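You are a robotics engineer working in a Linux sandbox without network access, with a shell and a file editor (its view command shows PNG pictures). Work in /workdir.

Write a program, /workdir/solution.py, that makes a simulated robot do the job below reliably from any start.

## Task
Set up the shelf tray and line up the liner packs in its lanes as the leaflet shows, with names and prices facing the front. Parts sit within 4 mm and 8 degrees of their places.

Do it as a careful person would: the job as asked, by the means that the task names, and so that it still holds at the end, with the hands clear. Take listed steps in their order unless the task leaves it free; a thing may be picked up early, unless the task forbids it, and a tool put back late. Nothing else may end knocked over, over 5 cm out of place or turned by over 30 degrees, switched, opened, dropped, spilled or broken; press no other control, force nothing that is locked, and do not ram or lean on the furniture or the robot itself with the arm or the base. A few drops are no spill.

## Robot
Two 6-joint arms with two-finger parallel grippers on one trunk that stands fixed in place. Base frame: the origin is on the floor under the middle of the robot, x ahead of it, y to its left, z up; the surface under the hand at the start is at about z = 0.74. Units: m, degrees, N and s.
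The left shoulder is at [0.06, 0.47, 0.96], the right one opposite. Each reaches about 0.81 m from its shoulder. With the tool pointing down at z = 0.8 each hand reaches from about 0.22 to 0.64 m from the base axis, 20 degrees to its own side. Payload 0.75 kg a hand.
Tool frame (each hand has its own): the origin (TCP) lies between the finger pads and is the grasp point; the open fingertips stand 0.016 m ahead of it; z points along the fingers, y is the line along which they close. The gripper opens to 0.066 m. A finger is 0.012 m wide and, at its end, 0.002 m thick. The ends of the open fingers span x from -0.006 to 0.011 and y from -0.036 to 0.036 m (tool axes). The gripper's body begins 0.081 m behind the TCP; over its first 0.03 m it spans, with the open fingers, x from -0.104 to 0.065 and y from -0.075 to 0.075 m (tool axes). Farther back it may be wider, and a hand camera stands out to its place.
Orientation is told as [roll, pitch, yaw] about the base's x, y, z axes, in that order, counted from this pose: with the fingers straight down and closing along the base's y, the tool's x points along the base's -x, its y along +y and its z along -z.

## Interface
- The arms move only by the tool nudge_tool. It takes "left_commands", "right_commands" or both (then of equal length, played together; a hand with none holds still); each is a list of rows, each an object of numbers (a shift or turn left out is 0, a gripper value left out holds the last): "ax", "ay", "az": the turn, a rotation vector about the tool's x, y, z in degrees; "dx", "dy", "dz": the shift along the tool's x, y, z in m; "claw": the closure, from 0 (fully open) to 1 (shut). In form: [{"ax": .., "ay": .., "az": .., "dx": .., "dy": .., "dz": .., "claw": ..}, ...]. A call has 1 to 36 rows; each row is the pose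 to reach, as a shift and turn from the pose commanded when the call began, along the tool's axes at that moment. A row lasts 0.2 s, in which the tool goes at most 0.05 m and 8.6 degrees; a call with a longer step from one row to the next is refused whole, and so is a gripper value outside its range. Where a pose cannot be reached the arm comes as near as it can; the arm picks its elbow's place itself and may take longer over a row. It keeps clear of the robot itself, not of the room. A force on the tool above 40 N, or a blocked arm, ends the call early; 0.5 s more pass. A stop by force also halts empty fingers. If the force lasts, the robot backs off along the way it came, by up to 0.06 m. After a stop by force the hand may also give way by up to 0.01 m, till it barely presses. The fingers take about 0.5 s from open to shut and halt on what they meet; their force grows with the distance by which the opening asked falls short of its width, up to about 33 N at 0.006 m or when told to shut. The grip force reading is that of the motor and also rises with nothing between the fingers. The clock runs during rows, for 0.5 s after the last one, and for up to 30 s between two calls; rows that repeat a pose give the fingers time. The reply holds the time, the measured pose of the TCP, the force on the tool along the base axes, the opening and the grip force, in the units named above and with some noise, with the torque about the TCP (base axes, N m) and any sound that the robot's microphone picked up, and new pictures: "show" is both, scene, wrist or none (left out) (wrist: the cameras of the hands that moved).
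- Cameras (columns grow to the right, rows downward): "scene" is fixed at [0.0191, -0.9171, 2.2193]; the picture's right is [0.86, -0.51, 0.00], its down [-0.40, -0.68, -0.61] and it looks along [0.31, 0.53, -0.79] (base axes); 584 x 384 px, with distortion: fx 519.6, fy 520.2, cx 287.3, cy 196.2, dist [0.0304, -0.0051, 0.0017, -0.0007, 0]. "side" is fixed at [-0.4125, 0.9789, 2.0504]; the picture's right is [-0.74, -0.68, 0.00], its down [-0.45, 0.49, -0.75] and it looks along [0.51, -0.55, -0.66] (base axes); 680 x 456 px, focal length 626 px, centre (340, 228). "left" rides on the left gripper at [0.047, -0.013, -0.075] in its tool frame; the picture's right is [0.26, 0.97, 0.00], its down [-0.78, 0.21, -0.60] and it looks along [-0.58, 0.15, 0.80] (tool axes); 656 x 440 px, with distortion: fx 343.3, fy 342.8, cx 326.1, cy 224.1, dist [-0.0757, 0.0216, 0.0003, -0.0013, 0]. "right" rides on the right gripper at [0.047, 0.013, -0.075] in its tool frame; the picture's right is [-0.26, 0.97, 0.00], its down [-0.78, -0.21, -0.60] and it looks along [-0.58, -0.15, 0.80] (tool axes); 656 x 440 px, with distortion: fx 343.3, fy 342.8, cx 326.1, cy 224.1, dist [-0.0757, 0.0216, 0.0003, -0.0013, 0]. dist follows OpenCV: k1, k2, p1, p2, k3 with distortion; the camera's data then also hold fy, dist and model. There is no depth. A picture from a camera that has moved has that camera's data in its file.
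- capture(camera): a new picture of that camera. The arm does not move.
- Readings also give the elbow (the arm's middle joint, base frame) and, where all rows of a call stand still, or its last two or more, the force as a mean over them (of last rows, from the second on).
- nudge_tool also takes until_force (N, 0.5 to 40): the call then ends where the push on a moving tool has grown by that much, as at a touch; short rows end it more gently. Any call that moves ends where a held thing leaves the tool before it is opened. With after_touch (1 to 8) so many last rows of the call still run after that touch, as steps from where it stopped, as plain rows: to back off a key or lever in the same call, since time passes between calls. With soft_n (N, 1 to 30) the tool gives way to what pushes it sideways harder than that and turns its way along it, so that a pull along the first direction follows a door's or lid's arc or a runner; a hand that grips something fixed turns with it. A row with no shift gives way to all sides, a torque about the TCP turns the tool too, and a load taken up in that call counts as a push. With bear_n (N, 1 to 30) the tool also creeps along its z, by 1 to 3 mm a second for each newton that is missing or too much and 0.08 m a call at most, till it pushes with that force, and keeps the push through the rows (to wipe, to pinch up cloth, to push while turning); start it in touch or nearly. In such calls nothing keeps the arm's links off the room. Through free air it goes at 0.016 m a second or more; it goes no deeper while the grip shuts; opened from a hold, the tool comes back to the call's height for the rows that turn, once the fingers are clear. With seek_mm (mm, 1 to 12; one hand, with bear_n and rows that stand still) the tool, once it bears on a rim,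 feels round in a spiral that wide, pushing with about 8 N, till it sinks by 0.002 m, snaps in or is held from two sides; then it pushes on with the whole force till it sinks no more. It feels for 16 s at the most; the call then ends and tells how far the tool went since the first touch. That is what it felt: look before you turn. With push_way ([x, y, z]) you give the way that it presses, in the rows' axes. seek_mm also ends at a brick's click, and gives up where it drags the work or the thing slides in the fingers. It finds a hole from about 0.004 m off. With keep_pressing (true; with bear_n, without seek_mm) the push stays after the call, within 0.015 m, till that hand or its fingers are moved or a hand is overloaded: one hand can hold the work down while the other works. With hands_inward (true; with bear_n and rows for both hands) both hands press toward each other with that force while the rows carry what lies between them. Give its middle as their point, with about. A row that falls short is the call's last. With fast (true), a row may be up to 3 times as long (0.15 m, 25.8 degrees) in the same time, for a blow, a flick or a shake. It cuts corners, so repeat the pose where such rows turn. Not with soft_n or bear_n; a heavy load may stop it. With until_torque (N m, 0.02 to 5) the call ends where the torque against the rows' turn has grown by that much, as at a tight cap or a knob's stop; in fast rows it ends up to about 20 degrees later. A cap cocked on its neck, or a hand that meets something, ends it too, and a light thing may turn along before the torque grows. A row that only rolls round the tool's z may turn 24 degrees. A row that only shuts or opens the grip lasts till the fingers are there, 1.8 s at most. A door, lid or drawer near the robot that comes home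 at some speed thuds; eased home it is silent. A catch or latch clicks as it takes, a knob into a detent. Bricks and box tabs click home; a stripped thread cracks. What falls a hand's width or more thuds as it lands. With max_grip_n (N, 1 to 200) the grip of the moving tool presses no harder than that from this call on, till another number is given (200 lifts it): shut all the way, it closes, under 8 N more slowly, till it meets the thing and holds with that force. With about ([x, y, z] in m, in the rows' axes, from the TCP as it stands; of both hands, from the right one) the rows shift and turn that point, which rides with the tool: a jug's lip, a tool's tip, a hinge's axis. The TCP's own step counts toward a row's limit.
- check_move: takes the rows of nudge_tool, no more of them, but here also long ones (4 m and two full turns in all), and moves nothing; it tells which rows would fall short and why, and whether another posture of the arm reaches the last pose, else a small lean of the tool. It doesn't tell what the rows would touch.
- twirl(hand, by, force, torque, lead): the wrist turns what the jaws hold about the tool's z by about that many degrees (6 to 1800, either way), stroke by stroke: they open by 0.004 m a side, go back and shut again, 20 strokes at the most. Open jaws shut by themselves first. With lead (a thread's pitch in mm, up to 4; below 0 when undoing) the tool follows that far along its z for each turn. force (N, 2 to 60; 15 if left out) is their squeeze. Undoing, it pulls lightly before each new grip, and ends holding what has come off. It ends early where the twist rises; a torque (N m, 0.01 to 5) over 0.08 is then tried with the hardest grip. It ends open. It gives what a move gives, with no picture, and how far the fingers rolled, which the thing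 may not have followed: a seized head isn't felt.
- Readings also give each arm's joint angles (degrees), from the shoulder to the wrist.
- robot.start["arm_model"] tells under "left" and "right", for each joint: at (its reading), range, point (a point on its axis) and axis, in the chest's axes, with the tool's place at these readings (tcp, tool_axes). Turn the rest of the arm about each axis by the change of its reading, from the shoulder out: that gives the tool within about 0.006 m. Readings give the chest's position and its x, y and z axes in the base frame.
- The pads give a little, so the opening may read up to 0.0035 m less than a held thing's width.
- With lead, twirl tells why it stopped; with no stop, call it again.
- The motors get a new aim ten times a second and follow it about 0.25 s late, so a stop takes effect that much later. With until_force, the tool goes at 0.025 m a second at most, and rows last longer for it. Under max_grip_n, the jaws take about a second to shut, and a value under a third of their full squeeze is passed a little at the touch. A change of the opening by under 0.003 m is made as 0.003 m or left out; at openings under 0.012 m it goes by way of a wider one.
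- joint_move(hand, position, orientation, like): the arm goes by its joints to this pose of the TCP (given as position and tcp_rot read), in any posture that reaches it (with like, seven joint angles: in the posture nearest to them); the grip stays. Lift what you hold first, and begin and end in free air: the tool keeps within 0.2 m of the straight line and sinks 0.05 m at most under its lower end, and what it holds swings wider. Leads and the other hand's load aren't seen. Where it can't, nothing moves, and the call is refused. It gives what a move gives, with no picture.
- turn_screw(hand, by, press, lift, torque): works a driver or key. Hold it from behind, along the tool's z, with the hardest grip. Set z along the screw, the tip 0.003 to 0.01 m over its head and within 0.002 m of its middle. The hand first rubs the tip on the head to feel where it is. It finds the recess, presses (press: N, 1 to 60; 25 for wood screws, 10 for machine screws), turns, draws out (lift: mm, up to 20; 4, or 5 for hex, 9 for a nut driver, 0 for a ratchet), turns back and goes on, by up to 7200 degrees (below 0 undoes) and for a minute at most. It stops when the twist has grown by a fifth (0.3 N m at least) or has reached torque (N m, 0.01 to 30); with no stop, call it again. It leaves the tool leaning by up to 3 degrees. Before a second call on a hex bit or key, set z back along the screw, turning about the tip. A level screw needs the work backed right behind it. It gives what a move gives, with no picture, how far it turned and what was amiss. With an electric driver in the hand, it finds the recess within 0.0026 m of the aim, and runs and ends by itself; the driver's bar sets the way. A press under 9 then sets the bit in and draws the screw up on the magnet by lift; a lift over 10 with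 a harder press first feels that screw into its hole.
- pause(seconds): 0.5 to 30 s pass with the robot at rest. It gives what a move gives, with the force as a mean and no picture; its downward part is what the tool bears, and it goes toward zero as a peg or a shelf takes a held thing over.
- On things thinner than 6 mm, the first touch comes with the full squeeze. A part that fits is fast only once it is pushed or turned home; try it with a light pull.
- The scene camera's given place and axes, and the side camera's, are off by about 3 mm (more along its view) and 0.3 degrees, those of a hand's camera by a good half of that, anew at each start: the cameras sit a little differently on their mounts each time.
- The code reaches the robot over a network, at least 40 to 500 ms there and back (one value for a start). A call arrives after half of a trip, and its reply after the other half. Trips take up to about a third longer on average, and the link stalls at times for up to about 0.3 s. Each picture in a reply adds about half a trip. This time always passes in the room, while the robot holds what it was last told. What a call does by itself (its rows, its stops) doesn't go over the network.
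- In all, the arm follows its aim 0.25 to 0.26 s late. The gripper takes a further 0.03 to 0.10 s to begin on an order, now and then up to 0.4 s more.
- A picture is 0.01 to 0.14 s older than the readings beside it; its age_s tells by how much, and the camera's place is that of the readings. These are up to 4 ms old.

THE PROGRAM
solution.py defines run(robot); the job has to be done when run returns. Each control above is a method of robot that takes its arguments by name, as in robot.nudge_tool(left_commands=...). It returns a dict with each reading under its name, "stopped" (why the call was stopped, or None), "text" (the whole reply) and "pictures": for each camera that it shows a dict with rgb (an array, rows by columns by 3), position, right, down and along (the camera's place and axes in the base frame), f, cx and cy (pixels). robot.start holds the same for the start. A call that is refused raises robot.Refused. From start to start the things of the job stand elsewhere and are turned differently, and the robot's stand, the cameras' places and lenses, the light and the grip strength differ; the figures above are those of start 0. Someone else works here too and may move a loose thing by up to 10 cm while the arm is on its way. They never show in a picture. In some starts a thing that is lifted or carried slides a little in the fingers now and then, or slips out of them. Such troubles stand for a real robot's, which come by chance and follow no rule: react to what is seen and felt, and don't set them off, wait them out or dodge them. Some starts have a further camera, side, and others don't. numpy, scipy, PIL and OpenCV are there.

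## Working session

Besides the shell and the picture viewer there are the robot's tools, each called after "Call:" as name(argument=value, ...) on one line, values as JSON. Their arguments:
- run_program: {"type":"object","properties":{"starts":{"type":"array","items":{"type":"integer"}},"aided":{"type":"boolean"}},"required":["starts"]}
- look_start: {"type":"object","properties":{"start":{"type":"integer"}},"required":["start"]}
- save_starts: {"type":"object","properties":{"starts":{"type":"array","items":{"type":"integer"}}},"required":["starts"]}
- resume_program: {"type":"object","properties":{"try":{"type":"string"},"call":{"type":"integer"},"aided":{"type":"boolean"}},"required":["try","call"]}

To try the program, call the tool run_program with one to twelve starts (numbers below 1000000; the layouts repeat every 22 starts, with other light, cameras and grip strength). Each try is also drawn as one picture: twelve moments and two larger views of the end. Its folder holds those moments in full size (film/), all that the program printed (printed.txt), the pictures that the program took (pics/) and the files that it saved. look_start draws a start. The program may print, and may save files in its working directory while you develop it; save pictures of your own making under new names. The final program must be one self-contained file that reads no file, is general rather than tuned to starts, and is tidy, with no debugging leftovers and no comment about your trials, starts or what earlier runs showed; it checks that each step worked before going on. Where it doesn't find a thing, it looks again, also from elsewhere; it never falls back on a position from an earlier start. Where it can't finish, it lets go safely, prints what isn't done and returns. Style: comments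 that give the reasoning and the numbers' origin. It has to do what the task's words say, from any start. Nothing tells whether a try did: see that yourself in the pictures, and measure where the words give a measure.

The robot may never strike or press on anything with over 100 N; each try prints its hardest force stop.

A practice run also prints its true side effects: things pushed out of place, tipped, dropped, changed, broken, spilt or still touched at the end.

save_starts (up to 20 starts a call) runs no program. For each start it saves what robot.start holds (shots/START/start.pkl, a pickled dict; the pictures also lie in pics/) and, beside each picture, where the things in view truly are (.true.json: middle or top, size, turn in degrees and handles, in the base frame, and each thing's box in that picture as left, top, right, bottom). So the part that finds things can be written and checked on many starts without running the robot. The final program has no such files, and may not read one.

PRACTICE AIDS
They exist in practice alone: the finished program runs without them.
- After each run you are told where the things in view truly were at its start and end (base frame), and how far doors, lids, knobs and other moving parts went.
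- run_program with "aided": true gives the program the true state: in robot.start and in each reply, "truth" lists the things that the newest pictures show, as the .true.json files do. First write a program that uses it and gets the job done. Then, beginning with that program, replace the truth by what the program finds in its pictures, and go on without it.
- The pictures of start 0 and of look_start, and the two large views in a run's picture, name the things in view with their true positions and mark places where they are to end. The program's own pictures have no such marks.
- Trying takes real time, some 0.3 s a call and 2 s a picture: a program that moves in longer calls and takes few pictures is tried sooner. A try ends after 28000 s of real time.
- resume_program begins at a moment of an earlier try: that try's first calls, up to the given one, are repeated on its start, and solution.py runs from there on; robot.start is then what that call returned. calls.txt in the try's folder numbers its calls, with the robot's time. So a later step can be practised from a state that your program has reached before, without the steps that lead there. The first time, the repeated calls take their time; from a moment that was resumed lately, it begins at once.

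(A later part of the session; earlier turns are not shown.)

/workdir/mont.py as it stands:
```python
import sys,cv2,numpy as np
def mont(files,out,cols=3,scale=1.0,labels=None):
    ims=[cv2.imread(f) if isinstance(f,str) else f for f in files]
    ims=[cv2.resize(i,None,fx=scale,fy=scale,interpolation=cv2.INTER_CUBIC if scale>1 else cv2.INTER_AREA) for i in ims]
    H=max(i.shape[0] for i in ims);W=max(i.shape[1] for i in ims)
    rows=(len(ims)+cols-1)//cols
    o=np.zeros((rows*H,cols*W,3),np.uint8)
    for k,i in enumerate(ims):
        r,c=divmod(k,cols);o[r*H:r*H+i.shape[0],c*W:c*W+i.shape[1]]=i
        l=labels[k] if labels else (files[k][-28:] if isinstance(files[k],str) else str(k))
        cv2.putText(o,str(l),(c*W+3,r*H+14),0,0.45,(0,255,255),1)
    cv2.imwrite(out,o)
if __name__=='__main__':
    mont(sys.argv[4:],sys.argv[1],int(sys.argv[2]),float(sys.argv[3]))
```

View /workdir/v/m.png

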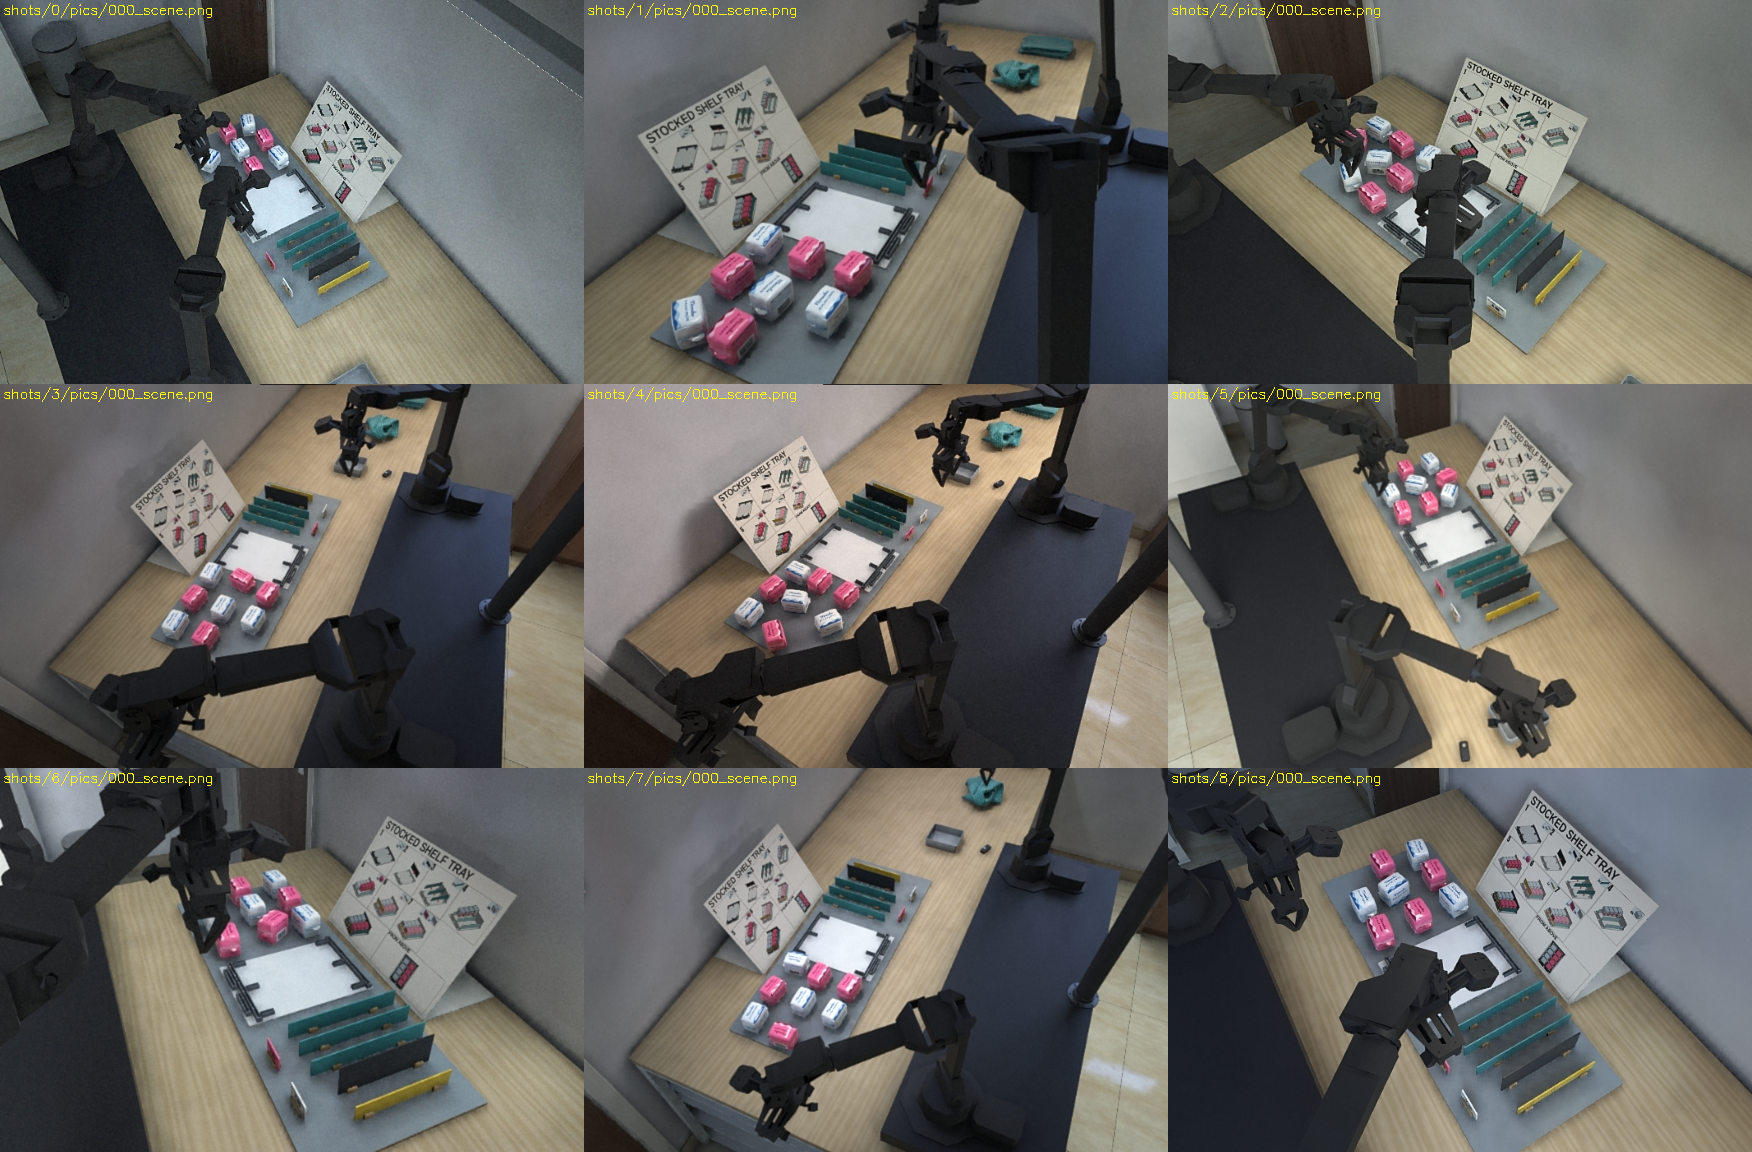

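View /workdir/v/m2.png

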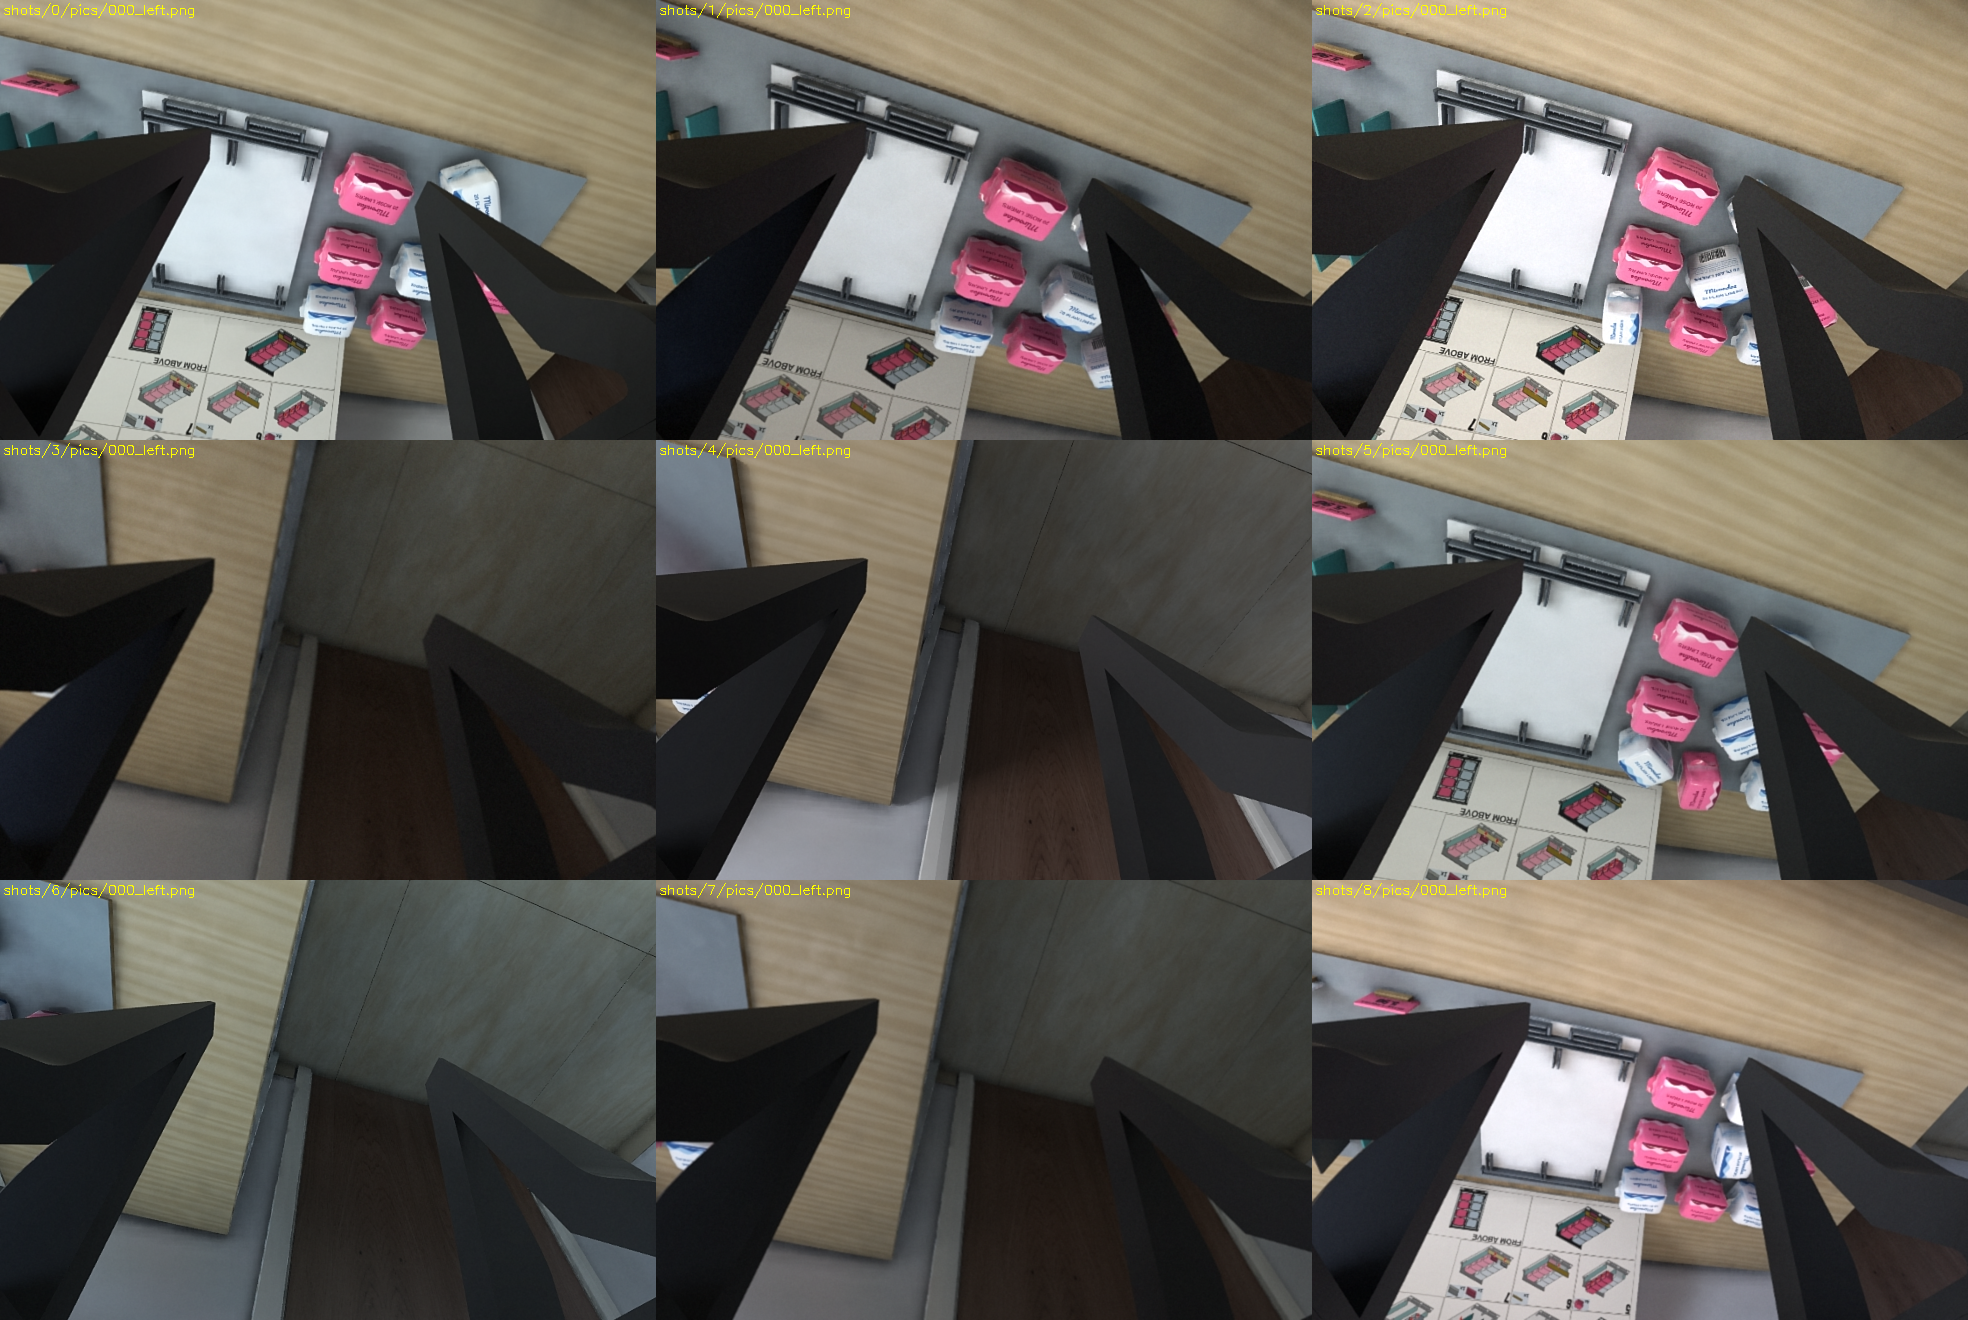

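```bash
cd /workdir; cat > lst2.py <<'E'
import json,sys,glob,pickle,os
for s in sorted(int(x) for x in os.listdir('shots')):
    th={}
    d=pickle.load(open(f'shots/{s}/start.pkl','rb'))
    for f in glob.glob(f'shots/{s}/pics/*.true.json'):
        for t in json.load(open(f))['things']:
            th[(t['name'],tuple(t['centre']))]=t
    ks=sorted(th)
    print(s,list(d['pictures']),'L',d['left_position'],d['left_tcp_rot'],'R',d['right_position'],d['right_tcp_rot'],'chest',d['chest position'],d['chest axes'][0])
    print('    ',[(k[0][:9],k[1][:2],th[k]['yaw']) for k in ks if k[0] in('shelf tray','low front fence')], 'n',len(ks), 'cam',d['pictures']['scene']['position'],d['pictures']['scene']['f'],d['pictures']['left']['f'],d['pictures']['right']['f'])
    print('    ',[(k[0][0],)+k[1][:2]+(int(th[k]['yaw']),) for k in ks if 'pack' in k[0]])
E
python3 lst2.py
```

```text
0 ['scene', 'right', 'left', 'side'] L [0.3288, 0.1313, 1.0429] [0.6, 0.5, 0.0] R [0.3236, -0.1441, 1.0483] [-0.4, 0.4, 0.2] chest [0.0, 0.0001, 0.9602] [1.0, 0.0004, 0.0]
     [('low front', (0.588, -0.32), 0.0), ('shelf tra', (0.55, 0.05), -90.0)] n 16 cam [ 0.0191 -0.9171  2.2193] 519.6 343.3 343.3
     [('p', 0.434, 0.328, 33), ('p', 0.553, 0.32, -90), ('p', 0.641, 0.423, -109), ('p', 0.658, 0.215, -86), ('r', 0.448, 0.215, -96), ('r', 0.553, 0.215, -91), ('r', 0.553, 0.425, -92), ('r', 0.658, 0.32, -96)]
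1 ['scene', 'right', 'left', 'side'] L [0.3417, 0.0931, 1.006] [0.8, 0.5, -0.1] R [0.478, -0.3436, 0.9913] [-0.2, 0.6, 0.0] chest [0.0, -0.0, 0.9602] [1.0, 0.0, 0.0]
     [('low front', (0.588, -0.37), 0.0), ('shelf tra', (0.55, 0.0), -90.0)] n 16 cam [0.1391 0.7529 1.4493] 472.5 343.3 343.3
     [('p', 0.448, 0.27, -93), ('p', 0.561, 0.28, 83), ('p', 0.656, 0.391, 136), ('p', 0.658, 0.165, -86), ('r', 0.448, 0.165, -96), ('r', 0.553, 0.165, -91), ('r', 0.569, 0.384, 87), ('r', 0.658, 0.27, -96)]
2 ['scene', 'right', 'left', 'side'] L [0.3391, 0.1024, 1.0259] [0.6, 0.4, 0.0] R [0.3587, -0.2151, 1.0113] [-0.5, 0.4, 0.0] chest [-0.0002, -0.0, 0.96] [1.0, 0.0, 0.0]
     [('low front', (0.588, -0.37), 0.0), ('shelf tra', (0.55, 0.0), -90.0)] n 16 cam [-0.1235 -0.681   1.8431] 519.6 343.3 343.3
     [('p', 0.461, 0.273, -119), ('p', 0.557, 0.26, 127), ('p', 0.658, 0.375, -86), ('p', 0.666, 0.16, -168), ('r', 0.448, 0.165, -96), ('r', 0.553, 0.165, -91), ('r', 0.57, 0.392, 134), ('r', 0.658, 0.27, -96)]
3 ['scene', 'right', 'left', 'side'] L [0.3595, 0.6784, 1.0547] [-1.1, 1.8, 0.0] R [0.3125, -0.1661, 1.0869] [-0.4, 0.3, 0.0] chest [-0.0001, -0.0, 0.9602] [1.0, 0.0, 0.0]
     [('low front', (0.588, -0.37), 0.0), ('shelf tra', (0.55, 0.0), -90.0)] n 16 cam [0.1199 0.7698 1.7017] 352.6 343.3 343.3
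     [('p', 0.448, 0.27, -93), ('p', 0.553, 0.27, -90), ('p', 0.658, 0.165, -86), ('p', 0.658, 0.375, -86), ('r', 0.448, 0.165, -96), ('r', 0.552, 0.145, 173), ('r', 0.553, 0.375, -92), ('r', 0.658, 0.27, -96)]
4 ['scene', 'right', 'left', 'side'] L [0.336, 0.7051, 0.9992] [-1.2, 1.6, 0.0] R [0.3199, -0.153, 1.0464] [-0.4, 0.3, 0.1] chest [-0.0001, 0.0001, 0.96] [1.0, 0.0, 0.0]
     [('low front', (0.588, -0.32), 0.0), ('shelf tra', (0.55, 0.05), -90.0)] n 16 cam [0.02   0.7549 1.6907] 361.2 343.3 343.3
     [('p', 0.434, 0.328, -120), ('p', 0.568, 0.319, -156), ('p', 0.632, 0.226, -176), ('p', 0.658, 0.425, -86), ('r', 0.448, 0.215, -96), ('r', 0.542, 0.444, -37), ('r', 0.553, 0.215, -91), ('r', 0.658, 0.32, -96)]
5 ['scene', 'right', 'left', 'side'] L [0.3356, 0.1123, 1.02] [0.5, 0.5, -0.1] R [0.3143, -0.7287, 0.9921] [1.3, 1.4, -0.1] chest [0.0, 0.0, 0.96] [1.0, 0.0, 0.0]
     [('low front', (0.588, -0.32), 0.0)] n 16 cam [ 0.025  -1.0193  1.9787] 481.5 343.3 343.3
     [('p', 0.448, 0.32, -93), ('p', 0.553, 0.329, -44), ('p', 0.64, 0.22, 49), ('p', 0.658, 0.425, -86), ('r', 0.448, 0.215, -96), ('r', 0.553, 0.215, -91), ('r', 0.553, 0.425, -92), ('r', 0.675, 0.312, -169)]
6 ['scene', 'right', 'left', 'side'] L [0.3377, 0.7061, 1.0584] [-1.3, 1.5, 0.1] R [0.3168, -0.159, 1.0807] [-0.5, 0.2, 0.0] chest [0.0001, -0.0001, 0.9602] [1.0, 0.0, 0.0]
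     [('low front', (0.588, -0.32), 0.0)] n 15 cam [ 0.2063 -0.6788  1.4324] 465.5 343.3 343.3
     [('p', 0.448, 0.32, -93), ('p', 0.553, 0.32, -90), ('p', 0.658, 0.215, -86), ('p', 0.658, 0.425, -86), ('r', 0.448, 0.215, -96), ('r', 0.553, 0.425, -92), ('r', 0.572, 0.226, -149), ('r', 0.658, 0.32, -96)]
7 ['scene', 'right', 'left', 'side'] L [0.3382, 0.7027, 1.006] [-1.4, 1.6, 0.1] R [0.3122, -0.7306, 0.9984] [1.4, 1.5, 0.0] chest [-0.0002, -0.0, 0.9599] [1.0, 0.0, 0.0]
     [('low front', (0.588, -0.32), 0.0)] n 16 cam [0.0316 0.9855 2.022 ] 486.4 343.3 343.3
     [('p', 0.448, 0.32, -93), ('p', 0.553, 0.32, -90), ('p', 0.645, 0.198, 9), ('p', 0.658, 0.425, -86), ('r', 0.448, 0.215, -96), ('r', 0.55, 0.444, 5), ('r', 0.553, 0.215, -91), ('r', 0.658, 0.32, -96)]
8 ['scene', 'right', 'left', 'side'] L [0.2709, 0.1031, 1.0775] [0.6, 0.3, 0.0] R [0.365, -0.2047, 1.0372] [-0.4, 0.5, 0.2] chest [-0.0, -0.0002, 0.9601] [1.0, 0.0004, 0.0]
     [('low front', (0.588, -0.32), 0.0), ('shelf tra', (0.55, 0.05), -90.0)] n 16 cam [ 0.2662 -0.4708  1.6644] 444.6 343.3 343.3
     [('p', 0.448, 0.32, -93), ('p', 0.54, 0.328, 13), ('p', 0.657, 0.414, -101), ('p', 0.658, 0.215, -86), ('r', 0.448, 0.215, -96), ('r', 0.553, 0.215, -91), ('r', 0.553, 0.425, -92), ('r', 0.658, 0.32, -96)]
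9 ['scene', 'right', 'left', 'side'] L [0.342, 0.0924, 1.0359] [0.6, 0.4, -0.1] R [0.3778, -0.1794, 1.0113] [-0.5, 0.4, 0.1] chest [0.0001, 0.0001, 0.96] [1.0, 0.0, 0.0]
     [('low front', (0.588, -0.32), 0.0), ('shelf tra', (0.55, 0.05), -90.0)] n 16 cam [0.2803 0.8564 1.3987] 457.7 343.3 343.3
     [('p', 0.448, 0.32, -93), ('p', 0.553, 0.32, -90), ('p', 0.633, 0.197, -174), ('p', 0.658, 0.425, -86), ('r', 0.448, 0.215, -96), ('r', 0.553, 0.215, -91), ('r', 0.553, 0.425, -92), ('r', 0.647, 0.301, -177)]
10 ['scene', 'right', 'left', 'side'] L [0.3363, 0.7036, 0.9864] [-1.4, 1.7, 0.1] R [0.3087, -0.1744, 1.0761] [-0.5, 0.3, 0.1] chest [0.0, -0.0, 0.9597] [1.0, 0.0, 0.0]
     [('low front', (0.588, -0.32), 0.0)] n 15 cam [0.0469 1.0701 1.9142] 502.8 343.3 343.3
     [('p', 0.432, 0.328, -132), ('p', 0.562, 0.307, -103), ('p', 0.658, 0.215, -86), ('p', 0.658, 0.425, -86), ('r', 0.466, 0.226, 121), ('r', 0.553, 0.215, -91), ('r', 0.553, 0.425, -92), ('r', 0.658, 0.32, -96)]
11 ['scene', 'right', 'left', 'side'] L [0.3502, 0.0535, 1.0116] [0.7, 0.5, 0.0] R [0.3928, -0.2542, 1.0038] [-0.4, 0.6, 0.2] chest [-0.0002, 0.0002, 0.9598] [1.0, 0.0004, 0.0]
     [('low front', (0.588, -0.42), 0.0), ('shelf tra', (0.551, -0.05), -90.0)] n 16 cam [ 0.4811 -0.7223  1.5551] 428.5 343.3 343.3
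     [('p', 0.448, 0.22, -93), ('p', 0.553, 0.22, -90), ('p', 0.658, 0.115, -86), ('p', 0.672, 0.338, 36), ('r', 0.448, 0.115, -96), ('r', 0.553, 0.115, -91), ('r', 0.553, 0.325, -92), ('r', 0.658, 0.22, -96)]
12 ['scene', 'right', 'left', 'side'] L [0.3361, 0.7039, 0.9926] [-1.3, 1.7, 0.0] R [0.3788, -0.1763, 0.9979] [-0.4, 0.5, 0.1] chest [-0.0, -0.0, 0.9601] [1.0, 0.0004, 0.0]
     [('low front', (0.588, -0.32), 0.0), ('shelf tra', (0.55, 0.05), -90.0)] n 16 cam [ 0.5216 -0.6258  1.5623] 428.6 343.3 343.3
     [('p', 0.448, 0.32, -93), ('p', 0.553, 0.32, -90), ('p', 0.658, 0.215, -86), ('p', 0.658, 0.425, -86), ('r', 0.448, 0.215, -96), ('r', 0.553, 0.215, -91), ('r', 0.563, 0.443, -48), ('r', 0.658, 0.32, -96)]
13 ['scene', 'right', 'left', 'side'] L [0.324, 0.1432, 1.0251] [0.6, 0.4, -0.1] R [0.3735, -0.1885, 0.9791] [-0.5, 0.5, 0.1] chest [0.0001, 0.0001, 0.96] [1.0, 0.0, 0.0]
     [('low front', (0.588, -0.32), 0.0), ('shelf tra', (0.55, 0.05), -90.0)] n 16 cam [-0.1769  0.8709  2.279 ] 519.6 343.3 343.3
     [('p', 0.448, 0.32, -93), ('p', 0.553, 0.32, -90), ('p', 0.643, 0.215, 58), ('p', 0.658, 0.425, -86), ('r', 0.448, 0.215, -96), ('r', 0.549, 0.443, 172), ('r', 0.553, 0.215, -91), ('r', 0.658, 0.32, -96)]
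14 ['scene', 'right', 'left', 'side'] L [0.3425, 0.0911, 1.0411] [0.6, 0.5, 0.0] R [0.3308, -0.1265, 1.0444] [-0.6, 0.4, 0.1] chest [0.0001, 0.0, 0.9599] [1.0, 0.0, 0.0]
     [('low front', (0.588, -0.32), 0.0), ('shelf tra', (0.55, 0.05), -90.0)] n 16 cam [ 0.3239 -0.7068  1.4263] 446.8 343.3 343.3
     [('p', 0.448, 0.32, -93), ('p', 0.553, 0.32, -90), ('p', 0.658, 0.215, -86), ('p', 0.658, 0.425, -86), ('r', 0.448, 0.215, -96), ('r', 0.543, 0.198, 169), ('r', 0.553, 0.425, -92), ('r', 0.639, 0.338, -174)]
15 ['scene', 'right', 'left', 'side'] L [0.3309, 0.1271, 1.027] [0.7, 0.5, 0.0] R [0.3708, -0.1929, 1.0154] [-0.5, 0.5, 0.1] chest [0.0, 0.0, 0.96] [1.0, 0.0, 0.0]
     [('low front', (0.588, -0.32), 0.0), ('shelf tra', (0.55, 0.05), -90.0)] n 16 cam [ 0.136  -0.6961  1.9105] 519.6 343.3 343.3
     [('p', 0.448, 0.32, -93), ('p', 0.553, 0.32, -90), ('p', 0.658, 0.215, -86), ('p', 0.658, 0.425, -86), ('r', 0.448, 0.215, -96), ('r', 0.553, 0.425, -92), ('r', 0.572, 0.224, 176), ('r', 0.658, 0.32, -96)]
16 ['scene', 'right', 'left', 'side'] L [0.3346, 0.7055, 0.9844] [-1.4, 1.6, 0.1] R [0.3595, -0.2139, 1.0636] [-0.4, 0.4, 0.2] chest [0.0001, -0.0, 0.96] [1.0, 0.0, 0.0]
     [('low front', (0.588, -0.32), 0.0)] n 15 cam [-0.1523  0.7908  2.0276] 501.4 343.3 343.3
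     [('p', 0.448, 0.32, -93), ('p', 0.535, 0.329, 11), ('p', 0.658, 0.215, -86), ('p', 0.658, 0.425, -86), ('r', 0.447, 0.226, -104), ('r', 0.551, 0.241, -7), ('r', 0.553, 0.425, -92), ('r', 0.658, 0.32, -96)]
17 ['scene', 'right', 'left', 'side'] L [0.3313, 0.1237, 1.0038] [0.6, 0.6, -0.2] R [0.3157, -0.1618, 1.0632] [-0.7, 0.2, 0.1] chest [-0.0002, 0.0002, 0.9599] [1.0, 0.0004, 0.0]
     [('low front', (0.588, -0.32), 0.0), ('shelf tra', (0.55, 0.05), -90.0)] n 16 cam [0.0107 0.7354 1.9361] 519.6 343.3 343.3
     [('p', 0.448, 0.32, -93), ('p', 0.553, 0.32, -90), ('p', 0.641, 0.413, 152), ('p', 0.658, 0.215, -86), ('r', 0.448, 0.215, -96), ('r', 0.553, 0.425, -92), ('r', 0.567, 0.221, -20), ('r', 0.658, 0.32, -96)]
18 ['scene', 'right', 'left', 'side'] L [0.3578, 0.6796, 1.0579] [-1.2, 1.7, 0.1] R [0.3425, -0.2403, 1.0847] [-0.4, 0.3, 0.1] chest [-0.0001, -0.0001, 0.9601] [1.0, 0.0004, 0.0]
     [('low front', (0.588, -0.37), 0.0)] n 15 cam [-0.4779  1.1529  2.1037] 519.6 343.3 343.3
     [('p', 0.448, 0.27, -93), ('p', 0.553, 0.27, -90), ('p', 0.652, 0.363, -37), ('p', 0.658, 0.165, -86), ('r', 0.448, 0.165, -96), ('r', 0.553, 0.165, -91), ('r', 0.553, 0.375, -92), ('r', 0.674, 0.259, 168)]
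19 ['scene', 'right', 'left', 'side'] L [0.3434, 0.0862, 1.0147] [0.6, 0.4, 0.0] R [0.3503, -0.2281, 1.0264] [-0.5, 0.4, 0.1] chest [0.0, -0.0, 0.9601] [1.0, 0.0, 0.0]
     [('low front', (0.588, -0.37), 0.0), ('shelf tra', (0.55, 0.0), -90.0)] n 16 cam [-0.3448  0.9495  2.1072] 519.6 343.3 343.3
     [('p', 0.448, 0.27, -93), ('p', 0.539, 0.26, -140), ('p', 0.658, 0.165, -86), ('p', 0.658, 0.375, -86), ('r', 0.448, 0.165, -96), ('r', 0.548, 0.392, -64), ('r', 0.553, 0.165, -91), ('r', 0.658, 0.27, -96)]
```

```bash
cd /workdir; python3 mont.py v/m.png 4 0.85 shots/{9,10,11,12,13,14,15,16,17,18,19}/pics/000_scene.png
```

```text
(no output)
```

View /workdir/v/m.png

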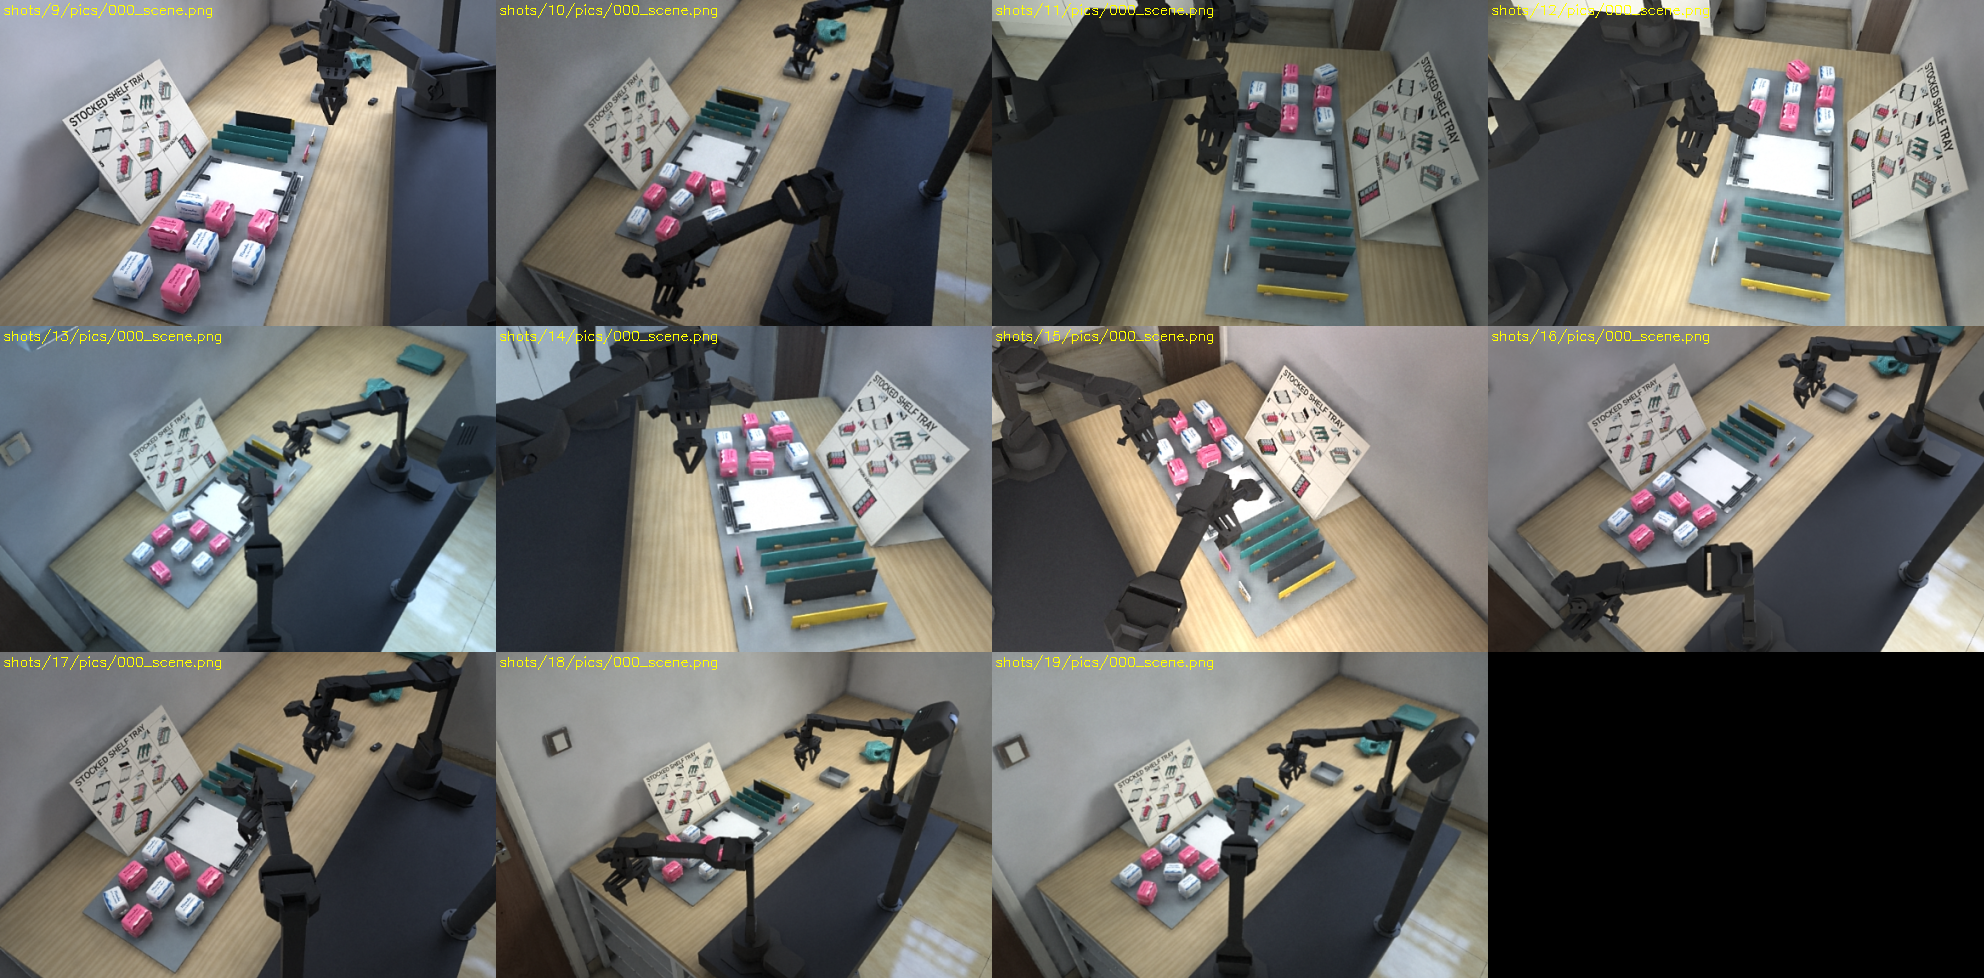

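```bash
cd /workdir; mkdir -p dev; cat > dev/base.py <<'E'
import numpy as np, cv2, pickle, time, os
from scipy.spatial.transform import Rotation as Rot
R0=np.diag([-1.,1.,-1.])
def rpy(r,p,y): return Rot.from_euler('xyz',[r,p,y],degrees=True).as_matrix()@R0
def torpy(R): return Rot.from_matrix(R@R0.T).as_euler('xyz',degrees=True)
class X:
    def __init__(s,robot):
        s.r=robot; s.last=robot.start; s.log=[]; s.n=0
    def pose(s,h): return np.array(s.last[h+'_position']), rpy(*s.last[h+'_tcp_rot'])
    def rec(s,tag,rep):
        s.last=rep
        s.log.append((tag,{k:v for k,v in rep.items()}))
    def save(s):
        pickle.dump(s.log,open('log.pkl','wb'))
    def rel(s,h,dp,dR=None,claw=None,v=0.04,w=7,hold=0,show=None,tag='',**kw):
        p,R=s.pose(h)
        d=R.T@np.array(dp); rv=np.zeros(3) if dR is None else R.T@Rot.from_matrix(dR).as_rotvec(degrees=True)
        n=int(max(1,np.ceil(np.linalg.norm(d)/v),np.ceil(np.linalg.norm(rv)/w)))
        rows=[]
        for k in list(range(1,n+1))+[n]*hold:
            f=k/n
            row=dict(dx=d[0]*f,dy=d[1]*f,dz=d[2]*f,ax=rv[0]*f,ay=rv[1]*f,az=rv[2]*f)
            row={a:float(b) for a,b in row.items()}
            if claw is not None: row['claw']=claw
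            rows.append(row)
        a={h+'_commands':rows}; a.update(kw)
        if show: a['show']=show
        rep=s.r.nudge_tool(**a); s.rec(tag,rep)
        return rep
    def goto(s,h,p,R,**kw):
        p0,Rc=s.pose(h)
        rep=s.rel(h,np.array(p)-p0,R@Rc.T,**kw)
        p1,R1=s.pose(h)
        print(kw.get('tag',''),h,'goal',np.round(p,4),np.round(torpy(R),1),'got',p1,rep[h+'_tcp_rot'],'F',rep[h+'_force'],'stop',rep['stopped'],'t',rep['time'])
        return rep
E
cat dev/base.py > solution.py; cat >> solution.py <<'E'
def run(robot):
    x=X(robot)
    print(os.getcwd(), os.listdir('.'))
    try:
        r=x.goto('right',[0.35,-0.4,1.05],rpy(0,0,0))
        print(r['text'])
        r=x.goto('left',[0.5,0.1,1.05],rpy(0,-15,0),show='wrist',tag='a')
        print(r['text']); print(r.keys()); print(r.get('truth'))
        x.goto('left',[0.6,0.1,1.02],rpy(0,-20,0),show='wrist',tag='b')
        x.goto('left',[0.62,0.0,1.0],rpy(0,-25,0),show='wrist',tag='c')
        x.goto('left',[0.62,0.12,1.0],rpy(0,-25,0),show='wrist',tag='c')
        x.goto('left',[0.62,0.12,0.93],rpy(0,-25,0),show='wrist',tag='d')
        x.goto('left',[0.62,0.0,0.93],rpy(0,-25,0),show='wrist',tag='d')
        x.goto('left',[0.62,0.05,0.83],rpy(0,0,0),show='wrist',tag='e')
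        x.goto('left',[0.42,0.05,0.83],rpy(0,0,0),show='wrist',tag='f')
        x.goto('left',[0.42,0.09,0.79],rpy(0,0,0),show='wrist',tag='g')
        x.goto('left',[0.42,0.09,0.9],rpy(0,0,0),show='wrist',tag='h')
        x.goto('left',[0.44,0.215,0.84],rpy(0,0,0),show='wrist',tag='i')
        x.goto('left',[0.44,0.3,0.95],rpy(0,0,0),show='both',tag='j')
        x.goto('right',[0.45,-0.2,0.9],rpy(0,0,0),show='wrist',tag='k')
        x.goto('right',[0.39,-0.15,0.81],rpy(0,0,0),show='wrist',tag='l')
        x.goto('right',[0.39,-0.26,0.81],rpy(0,0,0),show='wrist',tag='l')
        x.goto('right',[0.52,-0.32,0.86],rpy(0,0,0),show='wrist',tag='m')
        x.goto('right',[0.56,-0.36,0.85],rpy(0,0,90),show='wrist',tag='n')
        x.goto('right',[0.56,-0.1,0.87],rpy(0,0,90),show='wrist',tag='n')
    finally:
        x.save()
E
```

```text
(no output)
```

Call:
run_program(starts=[0], aided=true)

```text
start 0: the program ran to its end; ended at 36 s after 19 calls; force stops 0; side effects: none; picture: runs/002_start0/film.png
truly, at the start (base frame, m): lane divider middle [0.588, -0.11, 0.769], turned -90.0 degrees; lane divider middle [0.588, -0.16, 0.769], turned -90.0 degrees; lane divider middle [0.588, -0.21, 0.769], turned -90.0 degrees; tall back plate middle [0.588, -0.263, 0.783], turned 0.0 degrees; low front fence middle [0.588, -0.32, 0.767], turned 0.0 degrees; plain liner pack middle [0.641, 0.423, 0.778], turned -109.0 degrees; plain liner pack middle [0.658, 0.215, 0.778], turned -86.0 degrees; plain liner pack middle [0.553, 0.32, 0.778], turned -90.0 degrees; plain liner pack middle [0.434, 0.328, 0.778], turned 33.0 degrees; price ticket middle [0.418, -0.26, 0.766], turned -90.0 degrees; rose liner pack middle [0.658, 0.32, 0.778], turned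 -96.0 degrees; rose liner pack middle [0.553, 0.425, 0.778], turned -92.0 degrees; rose liner pack middle [0.553, 0.215, 0.778], turned -91.0 degrees; rose liner pack middle [0.448, 0.215, 0.778], turned -96.0 degrees; price ticket middle [0.418, -0.15, 0.766], turned -90.0 degrees; shelf tray middle [0.55, 0.05, 0.757], turned -90.0 degrees
truly, at the end (base frame, m): lane divider middle [0.588, -0.11, 0.769], turned -90.0 degrees; lane divider middle [0.588, -0.16, 0.769], turned -90.0 degrees; lane divider middle [0.588, -0.21, 0.769], turned -90.0 degrees; tall back plate middle [0.588, -0.263, 0.783], turned 0.0 degrees; low front fence middle [0.588, -0.32, 0.767], turned 0.0 degrees; plain liner pack middle [0.641, 0.423, 0.778], turned -109.0 degrees; plain liner pack middle [0.658, 0.215, 0.778], turned -86.0 degrees; plain liner pack middle [0.553, 0.32, 0.778], turned -90.0 degrees; plain liner pack middle [0.434, 0.328, 0.778], turned 33.0 degrees; price ticket middle [0.418, -0.26, 0.766], turned -90.0 degrees; rose liner pack middle [0.658, 0.32, 0.778], turned -96.0 degrees; rose liner pack middle [0.553, 0.425, 0.778], turned -92.0 degrees; rose liner pack middle [0.553, 0.215, 0.778], turned -91.0 degrees; rose liner pack middle [0.448, 0.215, 0.778], turned -96.0 degrees; price ticket middle [0.418, -0.15, 0.766], turned -90.0 degrees; shelf tray middle [0.55, 0.05, 0.757], turned -90.0 degrees
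96.0, 'tilt': 0, 'foot_top_z': [0.748, 0.807]}, {'name': 'price ticket', 'centre': [0.418, -0.15, 0.766], 'size': [0.056, 0.003, 0.036], 'yaw': -90.0, 'tilt': 0, 'foot_top_z': [0.748, 0.784]}, {'name': 'shelf tray', 'centre': [0.55, 0.05, 0.757], 'size': [0.204, 0.291, 0.018], 'yaw': -90.0, 'tilt': 0, 'foot_top_z': [0.748, 0.766]}]
b left goal [0.6  0.1  1.02] [  0. -20.   0.] got [0.498  0.1002 1.0512] [-0.6, -14.8, 0.2] F [-13.2, 10.8, -4.9] stop None t 5.5
c left goal [0.62 0.   1.  ] [  0. -25.   0.] got [0.4987 0.0996 1.0505] [-0.6, -14.8, 0.2] F [-9.5, 9.1, -3.9] stop None t 6.7
c left goal [0.62 0.12 1.  ] [  0. -25.   0.] got [0.5085 0.1007 1.0343] [0.4, -15.0, -0.2] F [10.4, -10.3, 4.2] stop None t 8.0
d left goal [0.62 0.12 0.93] [  0. -25.   0.] got [0.6062 0.1195 0.949 ] [-0.6, -24.1, 0.2] F [3.3, -1.8, -0.1] stop None t 9.9
d left goal [0.62 0.   0.93] [  0. -25.   0.] got [0.6064 0.1196 0.9406] [-0.1, -23.7, 0.1] F [8.7, -5.3, 0.2] stop None t 11.3
e left goal [0.62 0.05 0.83] [0. 0. 0.] got [0.6054 0.1189 0.9405] [-0.3, -23.5, 0.1] F [-2.9, 2.0, -2.1] stop None t 12.5
f left goal [0.42 0.05 0.83] [0. 0. 0.] got [0.4234 0.0512 0.8267] [0.7, -0.4, -0.1] F [15.9, -19.1, -0.7] stop None t 14.9
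g left goal [0.42 0.09 0.79] [0. 0. 0.] got [0.4166 0.089  0.7859] [0.5, 0.4, 0.0] F [16.8, -17.1, -6.3] stop None t 16.3
h left goal [0.42 0.09 0.9 ] [0. 0. 0.] got [0.4179 0.0926 0.8949] [0.0, 0.4, -0.1] F [-2.8, 1.1, -9.0] stop None t 18.0
i left goal [0.44  0.215 0.84 ] [0. 0. 0.] got [0.4413 0.2115 0.8468] [-0.7, 0.0, 0.1] F [16.8, -10.8, -3.4] stop None t 19.8
j left goal [0.44 0.3  0.95] [0. 0. 0.] got [0.4409 0.3    0.9495] [-1.0, -0.5, 0.4] F [8.1, -4.4, -3.2] stop None t 21.7
k right goal [ 0.45 -0.2   0.9 ] [0. 0. 0.] got [ 0.4483 -0.2036  0.9076] [-0.1, -0.3, 0.3] F [-12.9, -10.2, -0.7] stop None t 24.3
l right goal [ 0.39 -0.15  0.81] [0. 0. 0.] got [ 0.3967 -0.1454  0.8139] [0.2, -0.7, 0.0] F [2.6, 1.9, 5.1] stop None t 26.2
l right goal [ 0.39 -0.26  0.81] [0. 0. 0.] got [ 0.3842 -0.2609  0.795 ] [-1.2, 1.6, -0.1] F [12.4, 8.5, -6.5] stop None t 27.9
m right goal [ 0.52 -0.32  0.86] [0. 0. 0.] got [ 0.5182 -0.3206  0.8712] [1.3, -1.2, -0.2] F [-17.0, -5.0, -1.1] stop None t 30.0
n right goal [ 0.56 -0.36  0.85] [ 0.  0. 90.] got [ 0.5614 -0.3588  0.8512] [0.0, -0.1, 90.0] F [-20.4, -4.9, -0.1] stop None t 33.6
n right goal [ 0.56 -0.1   0.87] [ 0.  0. 90.] got [ 0.5619 -0.1475  0.8674] [-0.2, 0.0, 90.3] F [-10.5, -6.0, 1.3] stop None t 36.0
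```

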